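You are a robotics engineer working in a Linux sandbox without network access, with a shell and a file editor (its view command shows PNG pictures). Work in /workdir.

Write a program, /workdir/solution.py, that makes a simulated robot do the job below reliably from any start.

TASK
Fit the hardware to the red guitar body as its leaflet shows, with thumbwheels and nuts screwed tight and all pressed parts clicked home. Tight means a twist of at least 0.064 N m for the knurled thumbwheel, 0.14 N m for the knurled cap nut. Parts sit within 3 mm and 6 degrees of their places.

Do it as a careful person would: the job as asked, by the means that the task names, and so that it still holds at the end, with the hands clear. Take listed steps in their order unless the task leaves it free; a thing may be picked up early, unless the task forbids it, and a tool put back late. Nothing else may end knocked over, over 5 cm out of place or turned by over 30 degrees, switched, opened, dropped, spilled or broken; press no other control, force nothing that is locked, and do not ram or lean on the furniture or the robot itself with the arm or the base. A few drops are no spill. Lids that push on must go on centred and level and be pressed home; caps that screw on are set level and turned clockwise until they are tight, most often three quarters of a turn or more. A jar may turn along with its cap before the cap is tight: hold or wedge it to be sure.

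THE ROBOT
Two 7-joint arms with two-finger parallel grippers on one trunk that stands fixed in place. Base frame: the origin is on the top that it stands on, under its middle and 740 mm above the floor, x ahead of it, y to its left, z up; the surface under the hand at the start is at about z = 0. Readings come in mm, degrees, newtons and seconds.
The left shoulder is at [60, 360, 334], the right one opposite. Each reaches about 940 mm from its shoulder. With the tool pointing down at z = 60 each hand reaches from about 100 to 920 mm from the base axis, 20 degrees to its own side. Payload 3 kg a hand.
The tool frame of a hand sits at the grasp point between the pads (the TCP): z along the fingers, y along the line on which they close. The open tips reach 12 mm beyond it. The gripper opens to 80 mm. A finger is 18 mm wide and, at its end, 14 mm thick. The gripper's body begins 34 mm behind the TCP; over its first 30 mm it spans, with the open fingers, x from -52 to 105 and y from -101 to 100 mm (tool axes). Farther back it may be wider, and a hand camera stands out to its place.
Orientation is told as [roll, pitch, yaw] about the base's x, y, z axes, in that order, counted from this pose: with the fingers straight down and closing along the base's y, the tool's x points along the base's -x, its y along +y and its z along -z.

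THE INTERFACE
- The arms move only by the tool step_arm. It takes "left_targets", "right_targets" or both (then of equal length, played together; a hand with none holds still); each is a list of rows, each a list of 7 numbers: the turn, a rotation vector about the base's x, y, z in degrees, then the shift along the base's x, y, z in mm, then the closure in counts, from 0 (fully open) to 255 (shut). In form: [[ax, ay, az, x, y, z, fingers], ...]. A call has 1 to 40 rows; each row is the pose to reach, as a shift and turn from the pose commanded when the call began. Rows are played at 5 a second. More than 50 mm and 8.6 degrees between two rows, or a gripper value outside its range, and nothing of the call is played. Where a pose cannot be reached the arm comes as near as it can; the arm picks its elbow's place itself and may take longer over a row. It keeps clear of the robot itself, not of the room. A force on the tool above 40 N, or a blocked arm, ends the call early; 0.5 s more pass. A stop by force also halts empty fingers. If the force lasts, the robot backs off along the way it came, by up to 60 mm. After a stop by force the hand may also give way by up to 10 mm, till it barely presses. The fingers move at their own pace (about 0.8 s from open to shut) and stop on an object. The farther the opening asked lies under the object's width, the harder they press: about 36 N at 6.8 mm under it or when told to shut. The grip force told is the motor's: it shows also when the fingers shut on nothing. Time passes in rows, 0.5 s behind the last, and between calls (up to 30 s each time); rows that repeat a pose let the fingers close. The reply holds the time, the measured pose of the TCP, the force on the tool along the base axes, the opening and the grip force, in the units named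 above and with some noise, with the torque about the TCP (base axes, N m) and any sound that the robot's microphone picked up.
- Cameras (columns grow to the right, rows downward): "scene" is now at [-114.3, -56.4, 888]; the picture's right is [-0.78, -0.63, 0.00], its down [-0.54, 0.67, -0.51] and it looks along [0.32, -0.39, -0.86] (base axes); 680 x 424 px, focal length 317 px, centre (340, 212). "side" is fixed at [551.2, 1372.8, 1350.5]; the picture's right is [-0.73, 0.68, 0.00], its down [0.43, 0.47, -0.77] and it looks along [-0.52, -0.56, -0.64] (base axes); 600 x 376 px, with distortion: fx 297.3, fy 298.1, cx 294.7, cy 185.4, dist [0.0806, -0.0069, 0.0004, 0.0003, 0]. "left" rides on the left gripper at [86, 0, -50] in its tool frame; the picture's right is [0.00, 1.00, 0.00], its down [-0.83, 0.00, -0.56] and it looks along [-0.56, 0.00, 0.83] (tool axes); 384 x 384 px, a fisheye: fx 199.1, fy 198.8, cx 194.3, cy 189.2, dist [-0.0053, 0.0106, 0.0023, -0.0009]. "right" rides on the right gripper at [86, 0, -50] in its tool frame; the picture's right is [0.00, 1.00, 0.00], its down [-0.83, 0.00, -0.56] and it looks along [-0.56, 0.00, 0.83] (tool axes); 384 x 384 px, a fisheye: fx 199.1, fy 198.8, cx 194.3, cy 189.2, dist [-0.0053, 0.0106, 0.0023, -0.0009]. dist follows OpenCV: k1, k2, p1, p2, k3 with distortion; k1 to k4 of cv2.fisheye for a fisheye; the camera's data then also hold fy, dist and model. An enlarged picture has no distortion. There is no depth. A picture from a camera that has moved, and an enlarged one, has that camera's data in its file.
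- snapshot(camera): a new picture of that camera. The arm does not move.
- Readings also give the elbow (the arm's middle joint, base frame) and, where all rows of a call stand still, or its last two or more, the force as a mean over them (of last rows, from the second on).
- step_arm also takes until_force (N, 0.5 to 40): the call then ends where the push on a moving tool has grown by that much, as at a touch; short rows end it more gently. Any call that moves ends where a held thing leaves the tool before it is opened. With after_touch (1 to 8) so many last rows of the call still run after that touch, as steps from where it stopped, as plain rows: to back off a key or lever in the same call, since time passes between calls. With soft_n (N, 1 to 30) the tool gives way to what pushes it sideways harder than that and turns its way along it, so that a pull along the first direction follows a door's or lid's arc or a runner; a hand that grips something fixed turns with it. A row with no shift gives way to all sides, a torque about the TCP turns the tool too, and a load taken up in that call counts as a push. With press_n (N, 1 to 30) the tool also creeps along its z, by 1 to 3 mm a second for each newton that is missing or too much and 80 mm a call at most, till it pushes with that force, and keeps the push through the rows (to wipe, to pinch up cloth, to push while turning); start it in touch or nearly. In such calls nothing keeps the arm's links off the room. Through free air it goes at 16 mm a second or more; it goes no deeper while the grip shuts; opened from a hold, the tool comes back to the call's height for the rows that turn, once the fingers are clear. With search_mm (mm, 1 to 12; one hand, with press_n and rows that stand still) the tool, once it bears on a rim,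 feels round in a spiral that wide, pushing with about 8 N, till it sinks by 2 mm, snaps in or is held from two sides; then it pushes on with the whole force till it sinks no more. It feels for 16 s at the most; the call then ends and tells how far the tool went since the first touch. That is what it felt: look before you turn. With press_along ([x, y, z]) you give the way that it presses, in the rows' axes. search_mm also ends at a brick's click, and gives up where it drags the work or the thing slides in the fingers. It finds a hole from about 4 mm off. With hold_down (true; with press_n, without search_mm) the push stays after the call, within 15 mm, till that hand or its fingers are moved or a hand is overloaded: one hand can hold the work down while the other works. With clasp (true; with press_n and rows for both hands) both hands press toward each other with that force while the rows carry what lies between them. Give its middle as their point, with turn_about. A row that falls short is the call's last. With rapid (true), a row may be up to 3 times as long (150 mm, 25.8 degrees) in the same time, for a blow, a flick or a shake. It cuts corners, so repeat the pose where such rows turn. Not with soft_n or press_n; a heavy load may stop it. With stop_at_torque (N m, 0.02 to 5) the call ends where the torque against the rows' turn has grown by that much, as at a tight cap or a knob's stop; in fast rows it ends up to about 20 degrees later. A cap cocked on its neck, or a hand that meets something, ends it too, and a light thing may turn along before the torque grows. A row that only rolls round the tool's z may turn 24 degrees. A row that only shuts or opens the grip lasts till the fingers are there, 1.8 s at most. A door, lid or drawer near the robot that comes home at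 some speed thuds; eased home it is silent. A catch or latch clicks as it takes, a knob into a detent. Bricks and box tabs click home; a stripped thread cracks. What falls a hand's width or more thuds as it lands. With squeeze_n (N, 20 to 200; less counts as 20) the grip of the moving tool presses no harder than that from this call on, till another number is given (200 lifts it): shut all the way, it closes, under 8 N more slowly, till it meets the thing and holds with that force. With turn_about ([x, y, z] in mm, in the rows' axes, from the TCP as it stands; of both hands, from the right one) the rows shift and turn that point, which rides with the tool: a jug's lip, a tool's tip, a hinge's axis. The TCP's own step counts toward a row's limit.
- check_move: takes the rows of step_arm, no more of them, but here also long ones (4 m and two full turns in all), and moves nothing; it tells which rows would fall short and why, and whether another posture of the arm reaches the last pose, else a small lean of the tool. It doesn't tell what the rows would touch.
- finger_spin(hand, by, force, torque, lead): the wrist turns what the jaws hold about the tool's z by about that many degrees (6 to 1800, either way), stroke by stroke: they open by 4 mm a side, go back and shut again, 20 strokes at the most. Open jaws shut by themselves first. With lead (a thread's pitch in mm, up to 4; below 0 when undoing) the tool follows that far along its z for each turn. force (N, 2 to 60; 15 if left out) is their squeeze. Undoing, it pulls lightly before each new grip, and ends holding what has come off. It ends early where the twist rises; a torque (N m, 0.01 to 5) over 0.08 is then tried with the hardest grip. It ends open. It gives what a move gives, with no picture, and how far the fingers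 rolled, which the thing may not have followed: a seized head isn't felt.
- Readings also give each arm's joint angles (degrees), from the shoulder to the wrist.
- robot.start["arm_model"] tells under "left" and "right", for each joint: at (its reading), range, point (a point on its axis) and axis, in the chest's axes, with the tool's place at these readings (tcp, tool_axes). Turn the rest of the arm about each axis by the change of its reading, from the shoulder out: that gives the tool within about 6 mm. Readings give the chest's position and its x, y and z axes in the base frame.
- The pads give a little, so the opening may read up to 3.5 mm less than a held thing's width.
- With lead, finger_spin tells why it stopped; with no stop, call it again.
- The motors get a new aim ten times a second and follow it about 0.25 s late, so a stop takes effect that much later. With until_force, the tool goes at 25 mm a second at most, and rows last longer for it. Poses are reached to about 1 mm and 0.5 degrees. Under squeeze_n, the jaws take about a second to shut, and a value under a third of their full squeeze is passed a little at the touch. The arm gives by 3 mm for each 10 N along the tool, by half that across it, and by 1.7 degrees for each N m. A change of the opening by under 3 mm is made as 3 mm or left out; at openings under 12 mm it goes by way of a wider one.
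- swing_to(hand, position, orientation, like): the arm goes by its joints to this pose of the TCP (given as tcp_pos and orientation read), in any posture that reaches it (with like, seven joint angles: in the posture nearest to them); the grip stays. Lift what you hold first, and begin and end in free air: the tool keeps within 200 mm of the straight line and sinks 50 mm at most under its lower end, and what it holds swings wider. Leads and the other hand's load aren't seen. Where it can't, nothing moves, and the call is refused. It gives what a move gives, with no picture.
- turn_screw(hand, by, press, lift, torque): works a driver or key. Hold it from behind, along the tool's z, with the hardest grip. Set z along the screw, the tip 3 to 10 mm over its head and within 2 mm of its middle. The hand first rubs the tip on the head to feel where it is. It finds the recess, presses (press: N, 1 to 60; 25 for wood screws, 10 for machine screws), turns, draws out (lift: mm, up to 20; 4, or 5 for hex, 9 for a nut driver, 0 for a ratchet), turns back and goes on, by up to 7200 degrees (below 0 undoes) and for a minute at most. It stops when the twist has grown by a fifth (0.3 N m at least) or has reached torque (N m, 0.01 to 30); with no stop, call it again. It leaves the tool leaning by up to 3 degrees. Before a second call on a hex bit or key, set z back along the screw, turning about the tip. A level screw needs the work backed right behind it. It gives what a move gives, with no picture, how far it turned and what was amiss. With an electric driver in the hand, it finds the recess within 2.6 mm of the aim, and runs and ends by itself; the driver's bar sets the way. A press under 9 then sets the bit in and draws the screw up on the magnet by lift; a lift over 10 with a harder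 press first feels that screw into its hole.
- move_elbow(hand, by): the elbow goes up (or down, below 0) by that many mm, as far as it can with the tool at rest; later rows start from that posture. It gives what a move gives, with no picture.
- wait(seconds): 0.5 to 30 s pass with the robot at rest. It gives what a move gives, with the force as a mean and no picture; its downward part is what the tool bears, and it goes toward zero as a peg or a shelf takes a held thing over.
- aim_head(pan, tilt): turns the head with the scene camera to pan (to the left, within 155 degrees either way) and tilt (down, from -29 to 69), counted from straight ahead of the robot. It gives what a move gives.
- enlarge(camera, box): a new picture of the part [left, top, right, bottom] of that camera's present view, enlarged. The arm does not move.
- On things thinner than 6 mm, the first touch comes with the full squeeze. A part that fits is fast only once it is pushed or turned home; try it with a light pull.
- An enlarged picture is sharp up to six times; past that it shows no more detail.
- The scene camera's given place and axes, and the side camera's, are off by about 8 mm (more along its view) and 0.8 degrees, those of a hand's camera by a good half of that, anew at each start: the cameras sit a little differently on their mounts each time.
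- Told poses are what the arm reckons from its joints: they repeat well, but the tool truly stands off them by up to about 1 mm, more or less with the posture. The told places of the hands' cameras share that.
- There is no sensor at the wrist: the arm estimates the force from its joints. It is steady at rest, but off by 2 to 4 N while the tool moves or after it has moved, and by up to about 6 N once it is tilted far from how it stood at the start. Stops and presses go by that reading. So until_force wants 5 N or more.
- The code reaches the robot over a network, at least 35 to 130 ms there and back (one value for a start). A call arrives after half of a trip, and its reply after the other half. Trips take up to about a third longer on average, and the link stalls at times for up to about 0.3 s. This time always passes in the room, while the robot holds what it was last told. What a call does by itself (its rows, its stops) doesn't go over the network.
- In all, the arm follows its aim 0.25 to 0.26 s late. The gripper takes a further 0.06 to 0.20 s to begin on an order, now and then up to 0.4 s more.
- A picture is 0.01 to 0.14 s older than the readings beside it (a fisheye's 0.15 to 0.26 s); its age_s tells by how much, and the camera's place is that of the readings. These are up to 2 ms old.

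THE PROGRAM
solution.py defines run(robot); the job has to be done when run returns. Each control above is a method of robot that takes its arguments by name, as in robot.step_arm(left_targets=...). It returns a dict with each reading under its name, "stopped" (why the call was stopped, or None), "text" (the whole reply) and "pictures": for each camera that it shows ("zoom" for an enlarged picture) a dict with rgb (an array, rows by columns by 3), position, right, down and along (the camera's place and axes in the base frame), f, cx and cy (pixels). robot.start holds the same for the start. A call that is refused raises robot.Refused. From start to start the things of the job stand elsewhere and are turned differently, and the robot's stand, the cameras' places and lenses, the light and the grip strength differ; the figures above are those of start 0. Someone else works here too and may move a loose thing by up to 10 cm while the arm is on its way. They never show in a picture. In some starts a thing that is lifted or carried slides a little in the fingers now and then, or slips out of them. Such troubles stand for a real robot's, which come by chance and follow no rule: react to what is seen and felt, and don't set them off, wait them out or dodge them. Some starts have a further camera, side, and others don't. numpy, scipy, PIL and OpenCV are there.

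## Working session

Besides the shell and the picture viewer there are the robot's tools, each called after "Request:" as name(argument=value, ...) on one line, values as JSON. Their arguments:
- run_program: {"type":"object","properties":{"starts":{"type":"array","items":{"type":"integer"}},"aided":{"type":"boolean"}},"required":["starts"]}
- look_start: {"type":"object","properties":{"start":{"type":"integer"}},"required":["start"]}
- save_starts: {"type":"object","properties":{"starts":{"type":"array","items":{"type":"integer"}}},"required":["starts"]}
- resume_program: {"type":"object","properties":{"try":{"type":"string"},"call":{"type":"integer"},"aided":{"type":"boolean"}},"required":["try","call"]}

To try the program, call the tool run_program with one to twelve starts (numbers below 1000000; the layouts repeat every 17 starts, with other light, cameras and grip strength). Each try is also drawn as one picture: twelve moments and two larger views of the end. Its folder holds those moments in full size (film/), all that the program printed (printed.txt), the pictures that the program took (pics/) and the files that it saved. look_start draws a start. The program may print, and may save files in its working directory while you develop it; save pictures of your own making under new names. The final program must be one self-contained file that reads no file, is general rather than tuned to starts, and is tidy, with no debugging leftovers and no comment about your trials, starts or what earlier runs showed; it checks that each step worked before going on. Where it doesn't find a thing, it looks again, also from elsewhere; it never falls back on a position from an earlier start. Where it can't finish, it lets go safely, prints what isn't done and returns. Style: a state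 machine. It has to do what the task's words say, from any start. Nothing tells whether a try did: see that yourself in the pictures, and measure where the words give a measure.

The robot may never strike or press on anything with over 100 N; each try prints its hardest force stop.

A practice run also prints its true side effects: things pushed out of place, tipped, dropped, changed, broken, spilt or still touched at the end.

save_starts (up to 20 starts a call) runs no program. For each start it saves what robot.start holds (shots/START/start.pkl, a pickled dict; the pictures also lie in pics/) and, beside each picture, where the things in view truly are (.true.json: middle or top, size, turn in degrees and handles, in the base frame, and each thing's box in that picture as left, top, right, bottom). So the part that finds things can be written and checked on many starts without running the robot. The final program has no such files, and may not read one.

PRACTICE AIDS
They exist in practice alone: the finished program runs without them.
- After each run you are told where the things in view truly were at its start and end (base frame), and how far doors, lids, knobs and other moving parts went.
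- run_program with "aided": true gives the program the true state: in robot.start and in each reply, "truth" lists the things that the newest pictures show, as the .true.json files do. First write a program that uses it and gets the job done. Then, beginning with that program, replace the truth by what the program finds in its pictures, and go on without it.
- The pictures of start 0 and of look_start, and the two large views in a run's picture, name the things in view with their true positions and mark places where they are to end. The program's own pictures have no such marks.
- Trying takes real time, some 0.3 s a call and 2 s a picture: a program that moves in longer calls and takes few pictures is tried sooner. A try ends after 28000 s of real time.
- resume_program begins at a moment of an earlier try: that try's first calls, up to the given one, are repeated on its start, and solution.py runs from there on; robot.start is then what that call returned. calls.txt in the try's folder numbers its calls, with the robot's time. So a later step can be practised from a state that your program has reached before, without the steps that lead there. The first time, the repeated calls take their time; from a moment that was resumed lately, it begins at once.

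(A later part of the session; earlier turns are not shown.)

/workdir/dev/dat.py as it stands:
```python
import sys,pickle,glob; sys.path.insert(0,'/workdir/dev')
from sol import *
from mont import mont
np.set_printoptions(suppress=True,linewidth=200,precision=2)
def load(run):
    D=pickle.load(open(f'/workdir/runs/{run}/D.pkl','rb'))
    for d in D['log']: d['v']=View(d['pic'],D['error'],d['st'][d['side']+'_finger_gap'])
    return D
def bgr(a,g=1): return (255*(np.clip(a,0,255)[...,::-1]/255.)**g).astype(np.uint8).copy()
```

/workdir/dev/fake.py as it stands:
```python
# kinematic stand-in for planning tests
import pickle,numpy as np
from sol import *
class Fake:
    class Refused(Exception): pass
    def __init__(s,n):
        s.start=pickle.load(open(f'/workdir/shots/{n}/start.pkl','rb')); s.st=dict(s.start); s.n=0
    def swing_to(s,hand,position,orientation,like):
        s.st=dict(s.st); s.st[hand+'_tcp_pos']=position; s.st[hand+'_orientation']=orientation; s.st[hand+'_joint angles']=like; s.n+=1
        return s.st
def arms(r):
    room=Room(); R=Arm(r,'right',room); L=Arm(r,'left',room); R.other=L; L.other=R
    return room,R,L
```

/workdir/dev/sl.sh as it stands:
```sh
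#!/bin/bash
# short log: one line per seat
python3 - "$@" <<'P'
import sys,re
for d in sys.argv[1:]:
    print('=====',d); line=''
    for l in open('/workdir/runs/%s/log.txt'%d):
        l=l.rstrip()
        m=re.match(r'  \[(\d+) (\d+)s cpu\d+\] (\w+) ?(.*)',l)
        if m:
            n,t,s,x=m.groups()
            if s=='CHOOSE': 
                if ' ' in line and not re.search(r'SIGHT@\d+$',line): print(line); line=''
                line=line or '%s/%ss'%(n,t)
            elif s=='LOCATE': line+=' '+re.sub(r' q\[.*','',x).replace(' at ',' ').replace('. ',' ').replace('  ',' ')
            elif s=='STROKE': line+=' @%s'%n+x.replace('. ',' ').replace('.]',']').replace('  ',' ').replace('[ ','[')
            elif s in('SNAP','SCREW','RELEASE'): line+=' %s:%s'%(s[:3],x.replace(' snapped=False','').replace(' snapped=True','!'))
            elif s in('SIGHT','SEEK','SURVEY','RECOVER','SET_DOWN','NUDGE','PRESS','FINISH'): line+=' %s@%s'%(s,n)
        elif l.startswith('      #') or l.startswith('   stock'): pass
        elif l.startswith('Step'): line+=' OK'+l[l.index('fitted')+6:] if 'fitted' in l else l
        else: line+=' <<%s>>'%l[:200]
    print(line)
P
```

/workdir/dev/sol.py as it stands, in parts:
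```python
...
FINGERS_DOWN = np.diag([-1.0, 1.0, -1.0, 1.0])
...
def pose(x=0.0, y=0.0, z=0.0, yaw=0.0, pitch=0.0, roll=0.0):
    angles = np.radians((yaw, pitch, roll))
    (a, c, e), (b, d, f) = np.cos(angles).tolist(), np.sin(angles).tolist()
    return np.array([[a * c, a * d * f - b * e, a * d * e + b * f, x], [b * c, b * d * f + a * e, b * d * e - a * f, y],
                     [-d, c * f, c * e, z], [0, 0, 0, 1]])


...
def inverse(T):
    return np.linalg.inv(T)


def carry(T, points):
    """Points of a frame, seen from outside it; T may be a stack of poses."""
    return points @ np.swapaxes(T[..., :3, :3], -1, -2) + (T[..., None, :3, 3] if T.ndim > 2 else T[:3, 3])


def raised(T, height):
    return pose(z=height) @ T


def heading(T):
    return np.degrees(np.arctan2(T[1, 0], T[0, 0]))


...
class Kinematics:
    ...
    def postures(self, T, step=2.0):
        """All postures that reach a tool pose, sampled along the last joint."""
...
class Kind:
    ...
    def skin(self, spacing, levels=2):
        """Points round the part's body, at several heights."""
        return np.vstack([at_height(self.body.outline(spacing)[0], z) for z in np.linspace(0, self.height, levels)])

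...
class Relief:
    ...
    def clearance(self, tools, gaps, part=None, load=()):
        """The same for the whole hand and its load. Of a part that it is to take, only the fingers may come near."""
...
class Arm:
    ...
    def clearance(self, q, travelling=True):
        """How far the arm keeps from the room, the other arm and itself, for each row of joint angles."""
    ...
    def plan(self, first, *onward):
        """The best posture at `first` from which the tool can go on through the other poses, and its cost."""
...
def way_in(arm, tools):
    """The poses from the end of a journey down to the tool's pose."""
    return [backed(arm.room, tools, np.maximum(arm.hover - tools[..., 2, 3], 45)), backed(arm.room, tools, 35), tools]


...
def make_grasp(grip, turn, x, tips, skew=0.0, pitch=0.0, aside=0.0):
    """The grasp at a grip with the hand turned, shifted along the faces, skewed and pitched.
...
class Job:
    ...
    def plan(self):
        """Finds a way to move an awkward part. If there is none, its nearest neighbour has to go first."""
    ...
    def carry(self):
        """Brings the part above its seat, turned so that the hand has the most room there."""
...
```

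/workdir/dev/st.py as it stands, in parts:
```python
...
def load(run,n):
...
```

```bash
cd /workdir; cat src/40_view.py
```

```text
# ---------------------------------------------------------------------------------- seeing

CAMERA = np.array([[0, -0.8269, -0.5623, 86.2], [1, 0, 0, 0], [0, -0.5623, 0.8269, -50.85], [0, 0, 0, 1]])


class View:
    """An undistorted picture of a hand camera. `error` holds that camera's mounting error and tilt."""

    def __init__(self, picture, error, gap):
        self.rgb, self.f = picture["rgb"], picture["f"]
        self.centre = np.array([picture["cx"], picture["cy"]])
        self.told = np.eye(4)
        self.told[:3] = np.transpose([picture[key] for key in ("right", "down", "along", "position")])
        self.told[:3, :3] = Rotation.from_matrix(self.told[:3, :3]).as_matrix()
        self.correct(error)
        self.open = np.ones(self.rgb.shape[:2], np.uint8)
        for low, high in hand_boxes(gap)[np.r_[:2, -6:0]]:
            skin = carry(self.tool, box_skin(low - 0.7, high + 0.7, 30))
            ahead = skin[(skin - self.eye) @ self.camera[:3, 2] > 5]
            cv2.fillConvexPoly(self.open, cv2.convexHull(np.round(self.project(ahead)).astype(np.int32)), 0)
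        self.open[:3] = self.open[-3:] = self.open[:, :3] = self.open[:, -3:] = 0

    def correct(self, error):
        level = self.told.copy()
        level[:3, :3] = twist((0, 0, 0, *error[6:]))[:3, :3] @ level[:3, :3]
        self.camera, self.tool = level @ twist(error[:6]), level @ inverse(CAMERA)
        self.eye = self.camera[:3, 3]

    def project(self, points):
        local = (points - self.eye) @ self.camera[:3, :3]
        return self.f * local[..., :2] / np.maximum(local[..., 2:], 1e-3) + self.centre

    def shows(self, points):
        """Whether points lie in the picture, and not behind the camera's own hand."""
        return self.sample(self.open, points)[..., 0] > 0

    def without(self, outline):
        """The view without what lies behind an outline."""
        view = copy.copy(self)
        view.open = cv2.fillPoly(self.open.copy(), [np.round(self.project(outline).clip(-1e4, 1e4)).astype(np.int32)], 0)
        return view

    def scale(self, point):
        """Pixels for each mm at a point."""
        return self.f / np.linalg.norm(point - self.eye)

    @cached_property
    def tones(self):
        """The picture on a scale on which equal contrasts are equal steps, in light and in shadow."""
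        return cv2.GaussianBlur(np.log(self.rgb.astype(np.float32) + 12), (0, 0), 1.0)

    @cached_property
    def grain(self):
        return edge_field(self.tones, 2.5)

    @cached_property
    def tints(self):
        """The picture's colours as they differ from those of the green mat near by."""
        tints = self.tones @ np.float32([[1 / 3, 1, 0], [1 / 3, -1, 1], [1 / 3, 0, -1]])
        mat = np.float32((tints[..., 1:2] < -0.025) & (tints[..., 2:] > 0.05)) * self.open[..., None]
        small = cv2.resize(np.dstack([tints * mat, mat]), None, fx=0.125, fy=0.125, interpolation=cv2.INTER_AREA)
        near = cv2.GaussianBlur(small, (0, 0), 3 * self.f / self.eye[2]) + 0.01 * small.mean((0, 1)) + 1e-9
        return tints - cv2.resize(near[..., :3] / near[..., 3:], self.open.shape[::-1])

    def slide(self, point, z):
        """Moves a point along its line of sight to the height z."""
        return self.eye + (point - self.eye) * (z - self.eye[2]) / (point[2] - self.eye[2])

    def sample(self, image, points):
        return pick(image, self.project(points))

    def find_edges(self, image, points, tangents, reach, rising=False):
        """Searches across model edges for the image's edges: their pixels, normals and strengths."""
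        pixels = self.project(points)
        along = unit(self.project(points + 0.1 * tangents) - pixels)
        across = np.c_[-along[:, 1], along[:, 0]]
        reach = max(2.5, reach * self.scale(points.mean(0)))
        steps = np.arange(-np.ceil(reach) - 1, np.ceil(reach) + 1.1, 0.5)
        lines = pixels[:, None] + steps[:, None] * across[:, None]
        profile = sum(pick(image, lines + side * along[:, None]) for side in (-1.5, 0, 1.5)) / 3
        slope, steps = profile[:, 4:] - profile[:, :-4], steps[2:-2]
        slope = slope[..., 0] if rising else np.linalg.norm(slope, axis=2)
        peaks = (slope[:, 1:-1] >= slope[:, :-2]) & (slope[:, 1:-1] > slope[:, 2:])
        best = 1 + np.argmax(peaks * slope[:, 1:-1] * np.exp(-0.5 * (steps[1:-1] / reach) ** 2), 1)
        before, peak, after = (slope[np.arange(len(best)), best + k] for k in (-1, 0, 1))
        shift = steps[best] + np.clip(0.25 * (before - after) / np.minimum(before - 2 * peak + after, -1e-6), -0.5, 0.5)
        return pixels + shift[:, None] * across, across, peak * peaks.any(1) * self.shows(points)


def pick(image, pixels):
    """The image's values at these pixels, with the channels last."""
    grid = np.clip(pixels, -10, 5000).astype(np.float32).reshape(len(pixels), -1, 2)
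    values = cv2.remap(image, grid[..., 0], grid[..., 1], cv2.INTER_LINEAR, borderMode=cv2.BORDER_REPLICATE)
    return values.reshape(*pixels.shape[:-1], -1)


def edge_field(tones, blur):
    """Two channels that hold each edge's direction as a doubled angle, with a length of about 1 on a clear edge."""
    gx, gy = (cv2.Sobel(tones, cv2.CV_32F, *order, scale=1 / 8) for order in ((1, 0), (0, 1)))
    xx, yy, xy = dot(gx, gx), dot(gy, gy), dot(gx, gy)
    energy = 0.5 * (xx + yy) + cv2.GaussianBlur(xx + yy, (0, 0), blur) * 0.7 + 0.0004
    return np.dstack([xx - yy, 2 * xy]) / energy[..., None]


def ground_grid(centre, half, cell, z):
    """A rectangle of level points round a centre; rows run along x, columns along y."""
    axes = [middle + np.arange(-reach, reach + cell / 2, cell) for middle, reach in zip(centre, np.broadcast_to(half, 2))]
    return np.stack(np.meshgrid(*axes, [z], indexing="ij"), -1)[:, :, 0]


def redness(rgb):
    """A channel in which the lacquer stands out, whatever white glare lies on it."""
    return cv2.GaussianBlur(rgb.astype(np.float32) @ np.float32([1, -2, 1]), (0, 0), 1.0)


def spot_guitar(view):
    """The guitar's rough pose from its red top with the cavities in it, or None."""
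    grid = ground_grid(view.slide(view.eye + view.camera[:3, 2], GUITAR_TOP), 520, 2, GUITAR_TOP)
    red = view.sample(redness(view.rgb) / (view.rgb.mean(2, dtype=np.float32) + 10), grid)[..., 0]
    red = (np.clip(red * 4, -1, 1) * view.shows(grid)).astype(np.float32)
    patch = ground_grid((0, 0), 240, 2, 0)
    best, found = 0.55, None
    for yaw in range(-20, 21, 2):
        body = np.zeros(patch.shape[:2], np.uint8)
        corners = carry(pose(yaw=yaw), at_height(GUITAR_OUTLINE, 0))[:, 1::-1]
        cv2.fillPoly(body, [np.round(corners / 2 + 120).astype(np.int32)], 1)
        local = carry(pose(yaw=-yaw), patch)
        top = body * np.all([cavity.distance(local) > 0 for cavity in GUITAR_CAVITIES], 0)
        template = ((2.0 * top - 1) * cv2.dilate(body, np.ones((15, 15)))).astype(np.float32)
        match = cv2.filter2D(red, -1, template, borderType=cv2.BORDER_CONSTANT) / np.abs(template).sum()
        if match.max() > best:
            best, found = match.max(), pose(*grid[np.unravel_index(match.argmax(), match.shape)], yaw=yaw)
    return found


def fit_guitar(views, cavities, guitar, error, guitar_known=False):
    """Fits a camera's error, and the guitar's pose unless it is known, to the rims of the cavities."""
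    points, normals = (np.vstack(part) for part in zip(*(cavity.outline(3) for cavity in cavities)))
    points, tangents = at_height(points, 0), at_height(normals[:, ::-1] * (-1, 1), 0)
    images = [redness(view.rgb) for view in views]
    spread = np.r_[[8] * 3, [1] * 3, 0.05, 0.05, 0.01, [0.01 if guitar_known else 100] * 3]

    def placed(values):
        for view in views:
            view.correct(values[:9])
        return guitar @ pose(*values[9:11], yaw=values[11])

    def misses(values):
        rim = carry(placed(values), points)
        return np.concatenate([dot(view.project(rim) - pixels, across)[strength > 6]
                               for view, (pixels, across, strength) in zip(views, seen)] + [values / spread])

    values = np.r_[error, 0, 0, 0]
    for reach in (10, 8, 5, 3, 1.5, 0.8, 0.8):
        T = placed(values)
        seen = [view.find_edges(image, carry(T, points), tangents @ T[:3, :3].T, reach, rising=True)
                for view, image in zip(views, images)]
        result = least_squares(misses, values, loss="cauchy", f_scale=max(0.5, reach / 2))
        values = result.x
    shown = sum(view.shows(carry(T, points)).sum() for view in views)
    return placed(values), values[:9], (np.abs(result.fun[:-12]) < 1).sum() / max(shown, 100)


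def edge_match(view, poses, points, tangents):
    """How well a picture's edges follow a shape's edges, for each of a stack of poses."""
    placed = carry(poses, points)
    pixels = view.project(placed)
    along = unit(view.project(carry(poses, points + 0.1 * tangents)) - pixels)
    doubled = np.stack([along[..., 1] ** 2 - along[..., 0] ** 2, -2 * along[..., 0] * along[..., 1]], -1)
    shown = pick(view.open, pixels)[..., 0]
    return (dot(pick(view.grain, pixels), doubled) * shown).sum(1) / np.maximum(shown.sum(1), 0.3 * len(points))


def offsets(**ranges):
    """A stack of small poses: a grid over the named coordinates."""
    return np.array([pose(**dict(zip(ranges, values))) for values in itertools.product(*ranges.values())])


@cache
def surroundings(turning):
    """The poses that a thing may have come to by a small mishap."""
    steps = np.arange(-14, 14.1)
    return offsets(x=steps, y=steps, yaw=np.arange(-10, 10.1, 2) if turning else [0])


def best_pose(views, shape, poses):
    """Of a stack of poses, the one that suits the pictures best."""
    middle = inverse(poses[len(poses) // 2])
    return poses[np.argmax(sum(edge_match(view, poses, *shape.edges(carry(middle, view.eye))) for view in views))]


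def fit_shape(views, shape, start, frame, spread, reaches=(1.2, 0.7, 0.4)):
    """Refines a shape's pose on the pictures' edges. `spread` is the expected shift and turn in the axes of `frame`."""
    spread, values = np.maximum(spread, 1e-3), np.zeros(6)

    def placed(values):
        return frame @ twist(values) @ inverse(frame) @ start

    def misses(values):
        T = placed(values)
        off = np.concatenate([dot(view.project(carry(T, points)) - pixels, across) / view.scale(T[:3, 3]) * weight
                              for view, points, pixels, across, weight in seen])
        return np.r_[np.sign(off) * reach / 2 * np.sqrt(np.log1p((2 * off / reach) ** 2)), 0.8 * values / spread]

    for reach in reaches:
        T, seen = placed(values), []
        for view in views:
            points, tangents = shape.edges(carry(inverse(T), view.eye))
            pixels, across, strength = view.find_edges(view.tones, carry(T, points), tangents @ T[:3, :3].T, reach)
            seen.append((view, points, pixels, across, np.sqrt(np.clip(strength / 0.25 - 0.15, 0, 1))))
        values = least_squares(misses, values, x_scale=spread, max_nfev=12).x
    return placed(values)


def agreement(view, shape, T):
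    return edge_match(view, T[None], *shape.edges(carry(inverse(T), view.eye)))[0]
```

```bash
cd /workdir; ls runs | tail -15; bash dev/sl.sh 035_start56 035_start59 035_start61 | cut -c1-2500
```

```text
033_start46
034_start25
034_start49
035_start53
035_start54
035_start55
035_start56
035_start57
035_start58
035_start59
035_start61
035_start62
035_start64
035_start65
035_start66
===== 035_start56
 SURVEY@31
112/148s SIGHT@112 thumbwheel [ 210 -316  0.] left c292 relay tilt1 <<LOCATE (thumbwheel): the left arm cannot swing there>> RECOVER@149 SEEK@151
164/263s thumbwheel [ 210 -317  0.] left c321 relay tilt1 SET_DOWN@188
199/313s SIGHT@199 bridge [ 214 -434  0.] right c317 relay tilt35 SET_DOWN@234
246/384s SIGHT@246 tailpiece [ 187 -603  0.] right c135 wield tilt38 @279[519 -261][3 37] c222 tilt23 @294[530 -230][0 47] c237 tilt27 @312[531 -185][-1 32] c265 tilt22 @330[529 -156][-1 54] c273 tilt33 @348[529 -104][-0 42] c154 tilt2 SET_DOWN@364
373/580s SIGHT@373 cap nut [525 -65  0.] right c117 relay tilt6 SET_DOWN@398
407/620s SIGHT@407 cap nut [554 -16  0.] right c67 relay tilt8 SET_DOWN@432
441/666s SIGHT@441 knob [ 255 -477  0.] right c125 relay tilt23 SET_DOWN@468
477/713s tailpiece [231 18  0.] right c89 square tilt0 REL:h0.0 OK (-0.2 mm, 0.88).
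521/764s thumbwheel [576 78  0.] right c46 square tilt0 REL:h3.1 SCR: OK (+0.1 mm, 0.83).
578/933s thumbwheel [ 522 -535  0.] right c50 square tilt0 <<CARRY (thumbwheel): it cannot be fitted as it lies in the fingers>> RECOVER@598 SET_DOWN@598
610/974s thumbwheel [561 48  0.] right c20 square tilt0 <<CARRY (thumbwheel): it cannot be fitted as it lies in the fingers>> RECOVER@631 SET_DOWN@631
640/1008s thumbwheel [561 48  0.] right c39 square tilt0 <<CARRY (thumbwheel): it cannot be fitted as it lies in the fingers>> RECOVER@662 SET_DOWN@662
671/1046s thumbwheel [561 48  0.] right c39 square tilt0 <<CARRY (thumbwheel): it cannot be fitted as it lies in the fingers>> RECOVER@693 SET_DOWN@693
702/1085s thumbwheel [561 48  0.] right c29 square tilt0 <<CARRY (thumbwheel): it cannot be fitted as it lies in the fingers>> RECOVER@720 SET_DOWN@720
729/1119s thumbwheel [561 48  0.] right c23 square tilt0 <<CARRY (thumbwheel): it cannot be fitted as it lies in the fingers>> RECOVER@747 SET_DOWN@747
756/1151s thumbwheel [561 48  0.] right c32 square tilt0 <<CARRY (thumbwheel): it cannot be fitted as it lies in the fingers>> RECOVER@777 SET_DOWN@777
786/1187s thumbwheel [561 48  0.] right c47 square tilt0 <<CARRY (thumbwheel): it cannot be fitted as it lies in the fingers>> RECOVER@808 SET_DOWN@808
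817/1224s thumbwheel [561 48  0.] right c43 square tilt0 <<CARRY (thumbwheel): it cannot be fitted as it lies in the fingers>> RECOVER@833 SET_DOWN@833
842/1254s thumbwheel [561 48  0.] right c73 square tilt0 <<CARRY (thumbwheel): it cannot be fitted as it lies in the fingers>> RECOVER@859 SET_DOWN@859
868/1290s thumbwheel [561 48  0.] right c61 square tilt0 <<CARRY (thumbwheel): it cannot be fitted as it lies in the fingers>> RECOVER@889 SET_DOWN@889
898/1325s thumbwheel [561 48  0.] right c91 square tilt0 <<CARRY (thumbwheel): it cannot be fitted as it lies in the fingers>> RECOVER@914 SET_DOWN@914
923/1354s thumbwheel [561 48  0.] right c116 square tilt0 <<CARRY (thumbwheel): it cannot be fitted as it lies in the fingers>> RECOVER@945 SET_DOWN@945
954/1393s thumbwheel [561 48  0.] right c160 square tilt0 <<CARRY (thumbwheel): it cannot be fitted as it lies in the fingers>> RECOVER@975 SET_DOWN@975
984/1427s thumbwheel [561 48  0.] right c153 square tilt0 <<CARRY (thumbwheel): it cannot be fitted as it lies in the fingers>> RECOVER@1005 SET_DOWN@1005
1014/1462s thumbwheel [561 48  0.] right c160 square tilt0 <<CARRY (thumbwheel): it cannot be fitted as it lies in the fingers>> RECOVER@1030 SET_DOWN@1030
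1039/1492s thumbwheel [561 48  0.] right c205 square tilt0 <<CARRY (thumbwheel): it cannot be fitted as it lies in the fingers>> RECOVER@1055 SET_DOWN@1055
1064/1524s thumbwheel [561 48  0.] right c254 square tilt0 <<CARRY (thumbwheel): it cannot be fitted as it lies in the fingers>> RECOVER@1081 SET_DOWN@1081
1090/1559s thumbwheel [561 48  0.] right c244 square tilt0 <<CARRY (thumbwheel): it cannot be fitted as it lies in the fingers>> RECOVER@1106 SET_DOWN@1106
1115/1590s thumbwheel [561 48  0.] right c245 square tilt0 <<CARRY (thumbwheel): it cannot be fitted as it lies in the fingers>> RECOVER@1131 SET_DOWN@1131
1140/1620s thumbwheel [561 48  0.] right c278 square tilt0 <<CARRY (thumbwheel): it cannot be fitted as it lies in the fingers>> RECOVER@1162 SET_DOWN@1162
1171/1660s thumbwheel [561 48  0.] right c277 square tilt0 <<CARRY (thumbwheel): it cannot be fitted as it lies in the fingers>> RECOVER@1192 SET_DOWN@1192
1201/1695s thumbwheel [561 48  0.] right c278 square tilt0 <<CARRY (thumbwheel): it cannot be fitted as it lies in the fingers>> RECOVER@1222 SET_DOWN@1222
===== 035_start59
 SURVEY@31
113/145s SIGHT@113 tailpiece [ 194 -227  0.] left c287 relay tilt6 SET_DOWN@167
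176/253s SIGHT@176 toggle switch [ 525 -266  0.] right c42 relay tilt10 SET_DOWN@203
213/312s SIGHT@213 output jack [ 660 -666  0.] right c111 relay tilt18 SET_DOWN@234
245/363s SIGHT@245 knob [ 504 -477  0.] right c166 relay tilt20 SET_DOWN@266
277/414s SIGHT@277 knob [ 674 -535  0.] right c253 relay tilt24 SET_DOWN@306
316/480s SIGHT@316 knob [ 142 -458  0.] right c320 relay tilt45 SET_DOWN@336
345/526s SIGHT@345 knob [ 242 -470  0.] right c143 relay tilt34 SET_DOWN@370
381/586s tailpiece [230 33  0.] right c69 square tilt0 REL:h-0.3 OK (-0.0 mm, 0.92).
425/644s thumbwheel [ 477 -560  0.] right c25 square tilt0 REL:h3.4 SCR: OK (+0.1 mm, 0.75).
472/803s thumbwheel [ 621 -611  0.] right c87 square tilt0 <<CARRY (thumbwheel): it cannot be fitted as it lies in the fingers>> RECOVER@494 SET_DOWN@494
503/848s thumbwheel [ 635 -582  0.] right c75 square tilt0 <<CARRY (thumbwheel): it cannot be fitted as it lies in the fingers>> RECOVER@523 SET_DOWN@523
532/884s thumbwheel [ 635 -582  0.] right c76 square tilt0 <<CARRY (thumbwheel): it cannot be fitted as it lies in the fingers>> RECOVER@550 SET_DOWN@550
559/921s thumbwheel [ 635 -582  0.] right c78 square tilt0 <<CARRY (thumbwheel): it cannot be fitted as it lies in the fingers>> RECOVER@575 SET_DOWN@575
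584/955s thumbwheel [ 635 -582  0.] right c83 square tilt0 <<CARRY (thumbwheel): it cannot be fitted as it lies in the fingers>> RECOVER@607 SET_DOWN@607 <<SET_DOWN (thumbwheel): there is no free place for it as it lies in the fingers>> RECOVER@607 SET_DOWN@607
617/1004s thumbwheel [ 635 -582  0.] right c109 square tilt0 <<CARRY (thumbwheel): it cannot be fitted as it lies in the fingers>> RECOVER@634 SET_DOWN@634
643/1041s thumbwheel [ 635 -582  0.] right c122 square tilt0 <<CARRY (thumbwheel): it cannot be fitted as it lies in the fingers>> RECOVER@664 SET_DOWN@664
673/1084s thumbwheel [ 635 -582  0.] right c113 square tilt0 <<CARRY (thumbwheel): it cannot be fitted as it lies in the fingers>> RECOVER@689 SET_DOWN@689
698/1118s thumbwheel [ 635 -582  0.] right c151 square tilt0 <<CARRY (thumbwheel): it cannot be fitted as it lies in the fingers>> RECOVER@722 SET_DOWN@722
733/1173s thumbwheel [ 635 -582  0.] right c291 square tilt0 <<CARRY (thumbwheel): it cannot be fitted as it lies in the fingers>> RECOVER@754 SET_DOWN@754
765/1217s thumbwheel [ 635 -582  0.] right c294 square tilt0 <<CARRY (thumbwheel): it cannot be fitted as it lies in the fingers>> RECOVER@781 SET_DOWN@781
790/1249s thumbwheel [ 635 -582  0.] right c296 square tilt0 <<CARRY (thumbwheel): it cannot be fitted as it lies in the fingers>> RECOVER@811 SET_DOWN@811
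820/1288s thumbwheel [ 500 -567  0.] right c16 square tilt0 <<CARRY (thumbwheel): it cannot be fitted as it lies in the fingers>> RECOVER@841 SET_DOWN@841
850/1329s thumbwheel [ 635 -582  0.] right c299 square tilt0 <<CARRY (thumbwheel): it cannot be fitted as it lies in the fingers>> RECOVER@871 SET_DOWN@871
880/1368s thumbwheel [ 635 -582  0.] right c327 square tilt0 <<CARRY (thumbwheel): it cannot be fitted as it lies in the fingers>> RECOVER@897 SET_DOWN@897
906/1404s thumbwheel [ 635 -582  0.] right c338 square tilt0 <<CARRY (thumbwheel): it cannot be fitted as it lies in the fingers>> RECOVER@923 SET_DOWN@923
934/1447s thumbwheel [ 635 -582  0.] right c342 square tilt0 <<CARRY (thumbwheel): it cannot be fitted as it lies in the fingers>> RECOVER@956 SET_DOWN@956
965/1488s thumbwheel [ 635 -582  0.] right c404 square tilt0 <<CARRY (thumbwheel): it cannot be fitted as it lies in the fingers>> RECOVER@986 SET_DOWN@986
995/1527s thumbwheel [ 575 -582  0.] right c19 square tilt0 <<CARRY (thumbwheel): it cannot be fitted as it lies in the fingers>> RECOVER@1016 SET_DOWN@1016
1025/1568s thumbwheel [ 635 -582  0.] right c423 square tilt0 <<CARRY (thumbwheel): it cannot be fitted as it lies in the fingers>> RECOVER@1041 SET_DOWN@1041
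1050/1600s thumbwheel [ 635 -582  0.] right c521 square tilt0 <<CARRY (thumbwheel): it cannot be fitted as it lies in the fingers>> RECOVER@1067 SET_DOWN@1067
1076/1638s thumbwheel [ 500 -567  0.] right c34 square tilt0 <<CARRY (thumbwheel): it cannot be fitted as it lies in the fingers>> RECOVER@1095 SET_DOWN@1095
1106/1686s thumbwheel [ 635 -582  0.] right c531 square tilt0 <<CARRY (thumbwheel): it cannot be fitted as it lies in the fingers>> RECOVER@1122 SET_DOWN@1122
===== 035_start61
 SURVEY@31
112/142s SIGHT@112 tailpiece [ 210 -244  0.] left c284 relay tilt6 SET_DOWN@162
172/241s SIGHT@172 SEEK@173
184/260s thumbwheel [ 495 -705  0.] right c128 relay tilt13 SET_DOWN@205
214/305s SIGHT@214 thumbwheel [ 123 -551  0.] right c236 relay tilt18 SET_DOWN@242
255/369s SIGHT@255 tailpiece [229 108  0.] right c84 wield tilt52 @293[189 -396][21 -30] c474 tilt48 <<RAKE (tailpiece): the hand did not get down to it>> RECOVER@302 SET_DOWN@303
314/479s tailpiece [229 108  0.] right c183 wield tilt38 <<LOCATE (tailpiece): it is not where it was>> RECOVER@322 SEEK@324
331/501s SIGHT@331 tailpiece [231 46  0.] right c57 relay tilt0 SET_DOWN@353
362/546s bridge [ 189 -396  0.] right c722 drag[ 3 -31 -0.] tilt23 NUDGE@372 SIGHT@384 bridge [ 191 -420  0.] right c439 relay tilt42 SET_DOWN@411
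421/662s SIGHT@421 cap nut [579 160  0.] right c99 relay tilt15 SET_DOWN@448
457/714s SIGHT@457 battery [426 -85  0.] right c159 relay tilt0 <<PICK (battery): the fingers shut to 0.0 mm>> RECOVER@480 SEEK@483
490/761s bridge [139 -57  0.] right c95 wield tilt48 @520[422 -92][-8 -5] c605 tilt9 @535[420 -92][-17 26] c334 tilt19 SET_DOWN@548
558/877s SIGHT@558 battery [404 -69  0.] right c76 relay tilt0 <<PICK (battery): the fingers shut to 44.0 mm>> RECOVER@579 SEEK@582
589/919s battery [402 -70  0.] right c81 relay tilt2 SET_DOWN@610
620/965s SIGHT@620 gold pickup [112 190  0.] right c148 relay tilt15 SET_DOWN@641
650/1010s SIGHT@650 bridge [214 -72  0.] right c110 wield tilt52 @684[514 -461][-1 -56] c144 tilt9 SET_DOWN@700
710/1111s SIGHT@710 knob [ 513 -517  0.] right c37 relay tilt0 SET_DOWN@731
740/1153s SIGHT@740 knob [ 580 -536  0.] right c58 relay tilt9 SET_DOWN@762
771/1200s SIGHT@771 knob [ 251 -474  0.] right c150 relay tilt36 SET_DOWN@796
806/1251s tailpiece [229 108  0.] right c55 square tilt0 REL:h-0.0 OK (+0.2 mm, 0.91).
847/1304s thumbwheel [589 63  0.] right c45 square tilt0 REL:h4.1 SCR: OK (+0.2 mm, 0.83).
904/1477s thumbwheel [ 619 -627  0.] right c90 square tilt0 <<CARRY (thumbwheel): it cannot be fitted as it lies in the fingers>> RECOVER@922 SET_DOWN@922
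931/1516s thumbwheel [ 634 -612  0.] right c80 square tilt0 <<CARRY (thumbwheel): it cannot be fitted as it lies in the fingers>> RECOVER@952 SET_DOWN@952
961/1552s thumbwheel [ 634 -612  0.] right c81 square tilt0 <<CARRY (thumbwheel): it cannot be fitted as it lies in the fingers>> RECOVER@982 SET_DOWN@982
991/1589s thumbwheel [ 634 -612  0.] right c81 square tilt0 <<CARRY (thumbwheel): it cannot be fitted as it lies in the fingers>> RECOVER@1007 SET_DOWN@1007
1016/1622s thumbwheel [ 634 -612  0.] right c82 square tilt0 <<CARRY (thumbwheel): it cannot be fitted as it lies in the fingers>> RECOVER@1032 SET_DOWN@1032
1041/1653s thumbwheel [ 634 -612  0.] right c83 square tilt0 <<CARRY (thumbwheel): it cannot be fitted as it lies in the fingers>> RECOVER@1062 SET_DOWN@1062
1071/1691s thumbwheel [ 634 -612  0.] right c93 square tilt0 <<CARRY (thumbwheel): it cannot be fitted as it lies in the fingers>> RECOVER@1092 SET_DOWN@1092
```

```bash
cd /workdir; bash dev/sl.sh 035_start53 035_start57 035_start62 | cut -c1-2000; free -m; nproc
```

```text
===== 035_start53
 SURVEY@30
106/142s SIGHT@106 tailpiece [ 302 -389  0.] right c235 relay tilt4 SET_DOWN@129
142/211s SIGHT@142 SIGHT@147 tailpiece [289 288  0.] right c52 relay tilt0 SET_DOWN@170
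179/271s SIGHT@179 tailpiece [289 288  0.] right c72 relay tilt0 SET_DOWN@201
210/322s bridge [ 114 -472  0.] right c1062 drag[19 -2 -0.] tilt35 NUDGE@224 <<NUDGE (bridge): the hand did not get down to it>> RECOVER@232 SEEK@234
245/405s SIGHT@245 tailpiece [288 288  0.] right c53 relay tilt0 SET_DOWN@271
280/462s SIGHT@280 tailpiece [288 288  0.] right c90 relay tilt0 SET_DOWN@303
313/523s SIGHT@313 tailpiece [288 288  0.] right c86 relay tilt21 SET_DOWN@333
342/602s SIGHT@342 tailpiece [290 287  0.] right c92 relay tilt21 SET_DOWN@363
372/650s SIGHT@372 cap nut [403 367  0.] right c62 relay tilt5 SET_DOWN@398
408/710s SIGHT@408 black pickup [143 -94  0.] right c133 relay tilt24 <<PICK (black pickup): the hand does not get up: stopped in row 9 (right hand): the held thing left the tool; the commanded pose is now the measured one>> RECOVER@432 SEEK@435
442/755s SIGHT@442 black pickup [201 -80  0.] right c101 relay tilt0 SET_DOWN@467
480/812s SIGHT@480 toggle switch [ 113 -248  0.] left c263 relay tilt29 SET_DOWN@530 <<SET_DOWN (toggle switch): the swing was stopped: stopped (left hand): the held thing left the tool; the commanded pose is now the measured one>> RECOVER@531 SEEK@533 SURVEY@554
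660/1114s SIGHT@660 SIGHT@665 tailpiece [289 287  0.] right c90 relay tilt21 SET_DOWN@692
701/1202s tailpiece [291 287  0.] right c142 wield tilt38 @732[113 -473][45 -17] c413 tilt40 SET_DOWN@750
761/1308s SIGHT@761 SEEK@767
774/1325s SIGHT@774 SIGHT@778 tailpiece [291 287  0.] right c126 relay tilt0 SET_DOWN@804
813/1411s SIGHT@813 tailpiece [575 197  0.] right c34 relay tilt0 SET_DOWN@837
846/1461s SIGHT@846 output jack [ 255 -443  0.] right c154 relay tilt31 SET_DOWN@868
877/1531s SIGHT@877 SIGHT@881 tailpiece [576 197  0.] right c34 relay tilt0 <<PICK (tailpiece): the hand does not get up: stopped in row 9 (right hand): the held thing left the tool; the commanded pose is now the measured one>> RECOVER@904 SEEK@906
913/1587s tailpiece [575 197  0.] right c119 relay tilt21 SET_DOWN@935
944/1632s SIGHT@944 tailpiece [576 197  0.] right c120 relay tilt21 SET_DOWN@969
978/1683s knob [ 504 -307  0.] right c606 drag[-45 -33 -0.] tilt7 NUDGE@988 SIGHT@995 SEEK@999
===== 035_start57
 SURVEY@32
115/152s SIGHT@115 tailpiece [ 669 -634  0.] right c181 relay tilt14 SET_DOWN@142
153/222s SIGHT@153 bridge [ 237 -522  0.] right c187 relay tilt32
===== 035_start62
 SURVEY@31
108/130s SIGHT@108 tailpiece [ 99 -187  0.] left c253 relay tilt8 SET_DOWN@157
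167/231s SIGHT@167 thumbwheel [ 677 -358  0.] right c355 relay tilt36 SET_DOWN@199
209/300s SIGHT@209 thumbwheel [ 206 -253  0.] left c176 relay tilt0 SET_DOWN@241
250/370s SIGHT@250 bridge [188 -94  0.] right c146 relay tilt15 SET_DOWN@280
290/434s SIGHT@290 cap nut [588 344  0.] left c185 relay tilt5 SET_DOWN@321
331/504s SIGHT@331 black pickup [159 250  0.] right c112 relay tilt13 SET_DOWN@362
374/571s SIGHT@374 gold pickup [418 357  0.] right c52 relay tilt5 SET_DOWN@399
409/627s SIGHT@409 control panel [ 312 -403  0.] right c89 relay tilt14 SET_DOWN@436 <<SET_DOWN (control panel): there is no free place for it as it lies in the fingers>> RECOVER@436 SET_DOWN@436 <<SET_DOWN (control panel): there is no free place for it as it lies in the fingers>> RECOVER@436 SET_DOWN@436 <<SET_DOWN (control panel): there is no free place for it as it lies in the fingers>> RECOVER@436 SET_DOWN@436 <<SET_DOWN (control panel): there is no free place for it as it lies in the fingers>> RECOVER@436 SET_DOWN@436 <<SET_DOWN (control panel): there is no free place for it as it lies in the fingers>> RECOVER@436 SET_DOWN@436 <<SET_DOWN (control panel): there is no free place for it as it lies in the fingers>> RECOVER@436 SET_DOWN@436 <<SET_DOWN (control panel): there is no free place for it as it lies in the fingers>> RECOVER@436 SET_DOWN@436 <<SET_DOWN (control panel): there is no free place for it as it lies in the fingers>> RECOVER@436 SET_DOWN@436 <<SET_DOWN (control panel): there is no free place for it as it lies in the fingers>> RECOVER@436 SET_DOWN@436 <<SET_DOWN (control panel): there is no free place for it as it lies in the fingers>> RECOVER@436 SET_DOWN@436 <<SET_DOWN (control panel): there is no free place for it as it lies in the fingers>> RECOVER@436 SET_DOWN@436 <<SET_DOWN (control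 panel): there is no free place for it as it lies in the fingers>> RECOVER@436 SET_DOWN@436 <<SET_DOWN (control panel): there is no free place for it as it lies in the fingers>> RECOVER@436 SET_DOWN@436 <<SET_DOWN (control panel): there is no free place for it as it lies in the fingers>> RECOVER@436 SET_DOWN@436 <<SET_DOWN (control panel): there is no free place for it as it lies in the fingers>> RECOVER@436 SET_DOWN@436 <<SET_DOWN (control panel): there is no free place for it as it lies in the fingers>> RECOVER@436 SET_DOWN@436 <<SET_DOWN (control panel): there is no free place for it as it lies in the fingers>> RECOVER@436 SET_DOWN@436 <<SET_DOWN (control panel): 
               total        used        free      shared  buff/cache   available
Mem:            3984         364        3476          13         376        3620
Swap:              0           0           0
2
```

```bash
cd /workdir; cat dev/st.py; cat dev/t20.py; ls runs/035_start56/*.pkl | head -40; tail -5 runs/035_start57/log.txt; tail -5 runs/035_start57/tap.txt | cut -c1-400; cat runs/035_start57/printed.txt | tail
```

```text
# load a saved state of a run as a Job with a stand-in robot
import sys,pickle,glob,re
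sys.path.insert(0,'/workdir/dev')
from sol import *
import sol
np.set_printoptions(suppress=True,linewidth=200,precision=2)
class R: pass
def load(run,n):
    fs=sorted(glob.glob('/workdir/runs/%s/s[0-9]*.pkl'%run)); f=[f for f in fs if int(f[-8:-4])<=n][-1]
    d=pickle.load(open(f,'rb')); N=int(re.search(r'start(\d+)',run).group(1))
    r=R(); r.start=pickle.load(open('/workdir/shots/%d/start.pkl'%(N%17),'rb')); job=Job(r)
    room=d['room']; job.room=room; job.seats=d['seats']; job.chores=d['chores']; job.part=d['part']; job.strikes=d['strikes']; job.surveys=d['surveys']
    kinds={k.name:k for k in vars(sol).values() if isinstance(k,Kind)}
    for p in room.parts+job.seats+job.chores+[job.part]*bool(job.part): p.kind=kinds[p.kind.name]
    for a,e,c in zip(job.arms,d['errors'],d['cal']):
        a.room=room; a.error=e; a.calibrated=c; a.rest=np.array(Arm.PARKED[a.side],float); a.reply=dict(r.start); a.reply[a.side+'_joint angles']=a.rest
    return job
# the chores of whole layouts
import sys,time; sys.path.insert(0,"/workdir/dev")
from dat import *
from fake import *
from drawp import top
import sol
cv2.setNumThreads(1); np.set_printoptions(precision=0,suppress=True)
def load_job(n):
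    raw=pickle.load(open('dev/rooms/%d.raw'%n,'rb')); r=Fake(n); job=Job(r); room=job.room; K={k.name:k for k in vars(sol).values() if isinstance(k,Kind)}
    room.guitar=raw['G']; room.clutter=raw['clutter']; room.parts=[Part(K[k],T,s) for k,T,s in raw['parts']]
    for A in job.arms: A.rest=np.array(A.PARKED[A.side],float); A.swing(A.rest)
    R=job.right; R.swing(R.plan(room.guitar@pose(30,-60,100)@FINGERS_DOWN)[0])
    for p in room.parts: p.pose[2,3]=p.kind.rest
    return job
def describe(p,g):
    nm=p.kind.name.split()[-1]; xy='(%d,%d)'%tuple(p.pose[:2,3])
    if not np.isfinite(g.cost): return 'NONE %s %s'%(nm,xy)
    return '%s%s %s%s c%d t%d'%(nm,xy,g.arm.side[0],('-drag%d' if g.drag else '-push%d')%np.linalg.norm(g.push) if g.push is not None else '',g.cost,180-lean(g.tool))
if __name__=='__main__':
  for n in map(int,sys.argv[1:]):
    job=load_job(n); room=job.room; t0=time.time(); out=[]; k=0
    chores=[part for kind in job.wanted for part in room.loose if part.kind is kind and job.will_be_awkward(part)]
    for p in chores:
        g=Approach(job.arms,room,p,job.random).to_move(); d=describe(p,g); out.append(d)
        if g.cost>450 or g.push is not None: cv2.imwrite('pics/hard_%02d_%d.png'%(n,k),top(room,p,g if np.isfinite(g.cost) else None,label='%d %s'%(n,d))); k+=1
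        room.parts.remove(p)
    print(n,'%.0fs'%(time.time()-t0),'; '.join(out),flush=True)
runs/035_start56/s0031.pkl
runs/035_start56/s0112.pkl
runs/035_start56/s0117.pkl
runs/035_start56/s0151.pkl
runs/035_start56/s0164.pkl
runs/035_start56/s0199.pkl
runs/035_start56/s0205.pkl
runs/035_start56/s0246.pkl
runs/035_start56/s0251.pkl
runs/035_start56/s0373.pkl
runs/035_start56/s0377.pkl
runs/035_start56/s0407.pkl
runs/035_start56/s0411.pkl
runs/035_start56/s0441.pkl
runs/035_start56/s0447.pkl
runs/035_start56/s0477.pkl
runs/035_start56/s0521.pkl
runs/035_start56/s0578.pkl
runs/035_start56/s0610.pkl
runs/035_start56/s0640.pkl
runs/035_start56/s0671.pkl
runs/035_start56/s0702.pkl
runs/035_start56/s0729.pkl
runs/035_start56/s0756.pkl
runs/035_start56/s0786.pkl
runs/035_start56/s0817.pkl
runs/035_start56/s0842.pkl
runs/035_start56/s0868.pkl
runs/035_start56/s0898.pkl
runs/035_start56/s0923.pkl
runs/035_start56/s0954.pkl
runs/035_start56/s0984.pkl
runs/035_start56/s1014.pkl
runs/035_start56/s1039.pkl
runs/035_start56/s1064.pkl
runs/035_start56/s1090.pkl
runs/035_start56/s1115.pkl
runs/035_start56/s1140.pkl
runs/035_start56/s1171.pkl
runs/035_start56/s1201.pkl
  [153 222s cpu23] SIGHT bridge [ 236.5 -522.5    0. ]
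   stock: found [ 237.4 -521.9    0. ] 56
  [158 228s cpu23] CHOOSE 
  [158 228s cpu23] PLAN bridge [ 237.4 -521.9    0. ]
  [158 228s cpu25] LOCATE bridge at [ 237. -522.    0.] right c187 relay tilt32 q[ -29.  -22.  -37.  172.   17.   47. -140.]
159 234s swing_to like=[-28.6, -22.2, -37.2, 171.8, 16.7, 47.3, -140.0] -> [230.4, -537.8, 140.1] F[0.2, 2.4, 1.3] gap80.0 q[-28, -22, -37, 172, 17, 47, -140] 
160 236s wait seconds=0.5 -> [230.4, -537.8, 140.0] F[0.5, 1.8, 1.5] gap80.0 q[-28, -22, -37, 172, 17, 47, -140] 
161 238s step_arm right=1x[0, 0, 0, 0, 0, 0, 175] -> [230.0, -538.9, 140.1] F[-0.4, 1.8, 0.5] gap24.8 q[-28, -22, -37, 172, 17, 47, -140] 
162 239s wait seconds=0.5 -> [230.0, -538.9, 140.1] F[-0.4, 1.7, 0.5] gap24.8 q[-28, -22, -37, 172, 17, 47, -140] 
163 enlarge camera=right box=[120, 42, 264, 186] 
```

```bash
cd /workdir; cat > dev/t22.py <<'E'
from st import *
job=load('035_start56',578); arm=job.right; room=job.room
seat=job.seat; print(seat.kind.name,(room.guitar@seat.pose)[:3,3])
g=make_grasp(seat.kind.grips[0],0,0,1.5)
held=inverse(g.tool)
arm.load=carry(held,seat.kind.skin(8))
for yaw in range(0,360,15):
    T=room.guitar@raised(seat.pose@pose(yaw=yaw),seat.catch)@g.tool
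    w=way_in(arm,T)
    k=arm.kinematics
    out=[]
    for P in (w[0],w[2]):
        q=k.postures(P,3); 
        if len(q):
            fr=arm.clearance(q,travelling=P is w[0]); ok=fr>3
            out.append('%d/%d %s'%(ok.sum(),len(q), q[ok][np.abs(q[ok][:,4]).argmin()].round() if ok.any() else ''))
        else: out.append('none')
    p,c=arm.plan(*w)
    print(yaw,'%.0f'%heading(T@FINGERS_DOWN),out,p if p is None else p.round(),c)
E
python3 dev/t22.py
```

```text
thumbwheel [ 343.64 -341.06   53.2 ]
0 0 ['6/22 [ -57.   11.   67.  146.  159.  -31. -152.]', '55/79 [100.   9. -81. 172.  52.  11. -32.]'] None inf
15 15 ['4/20 [ -57.   11.   67.  146.  159.  -31. -167.]', '59/83 [100.   9. -81. 172.  52.  11. -47.]'] None inf
30 30 ['4/20 [ -57.   11.   67.  146.  159.  -31. -182.]', '69/93 [100.   9. -81. 172.  52.  11. -62.]'] None inf
45 45 ['6/22 [ -57.   11.   67.  146.  159.  -31. -197.]', '79/103 [100.   9. -81. 172.  52.  11. -77.]'] None inf
60 60 ['2/18 [  64.   11.  -67.  146. -159.  -31.  100.]', '76/100 [100.   9. -81. 172.  52.  11. -92.]'] None inf
75 75 ['2/18 [  64.   11.  -67.  146. -159.  -31.   85.]', '66/90 [ 100.    9.  -81.  172.   52.   11. -107.]'] None inf
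90 90 ['4/20 [  64.   11.  -67.  146. -159.  -31.   70.]', '57/81 [ 100.    9.  -81.  172.   52.   11. -122.]'] None inf
105 105 ['6/22 [-57.  11.  67. 146. 159. -31. 103.]', '55/79 [ 100.    9.  -81.  172.   52.   11. -137.]'] None inf
120 120 ['6/22 [-57.  11.  67. 146. 159. -31.  88.]', '65/89 [ 100.    9.  -81.  172.   52.   11. -152.]'] None inf
135 135 ['6/22 [-57.  11.  67. 146. 159. -31.  73.]', '75/99 [ 100.    9.  -81.  172.   52.   11. -167.]'] None inf
150 150 ['6/22 [-57.  11.  67. 146. 159. -31.  58.]', '79/103 [ 100.    9.  -81.  172.   52.   11. -182.]'] None inf
165 165 ['6/18 [-57.  11.  67. 146. 159. -31.  43.]', '75/93 [ 100.    9.  -81.  172.   52.   11. -197.]'] None inf
180 -180 ['6/14 [-57.  11.  67. 146. 159. -31.  28.]', '67/85 [-50.  30.  67. 154. 114. -30.  76.]'] None inf
195 -165 ['6/14 [-57.  11.  67. 146. 159. -31.  13.]', '67/89 [-50.  30.  67. 154. 114. -30.  61.]'] None inf
210 -150 ['6/22 [-57.  11.  67. 146. 159. -31.  -2.]', '77/101 [101.  11. -80. 171.  57.  13. 115.]'] None inf
225 -135 ['6/22 [-57.  11.  67. 146. 159. -31. -17.]', '79/103 [100.   9. -81. 172.  52.  11. 103.]'] None inf
240 -120 ['6/22 [-57.  11.  67. 146. 159. -31. -32.]', '79/103 [100.   9. -81. 172.  52.  11.  88.]'] None inf
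255 -105 ['6/20 [-57.  11.  67. 146. 159. -31. -47.]', '79/97 [100.   9. -81. 172.  52.  11.  73.]'] None inf
270 -90 ['6/14 [-57.  11.  67. 146. 159. -31. -62.]', '79/85 [100.   9. -81. 172.  52.  11.  58.]'] None inf
285 -75 ['6/14 [-57.  11.  67. 146. 159. -31. -77.]', '79/87 [100.   9. -81. 172.  52.  11.  43.]'] None inf
300 -60 ['6/22 [-57.  11.  67. 146. 159. -31. -92.]', '79/99 [100.   9. -81. 172.  52.  11.  28.]'] None inf
315 -45 ['6/22 [ -57.   11.   67.  146.  159.  -31. -107.]', '79/103 [100.   9. -81. 172.  52.  11.  13.]'] None inf
330 -30 ['6/22 [ -57.   11.   67.  146.  159.  -31. -122.]', '71/95 [100.   9. -81. 172.  52.  11.  -2.]'] None inf
345 -15 ['6/22 [ -57.   11.   67.  146.  159.  -31. -137.]', '61/85 [100.   9. -81. 172.  52.  11. -17.]'] None inf
```

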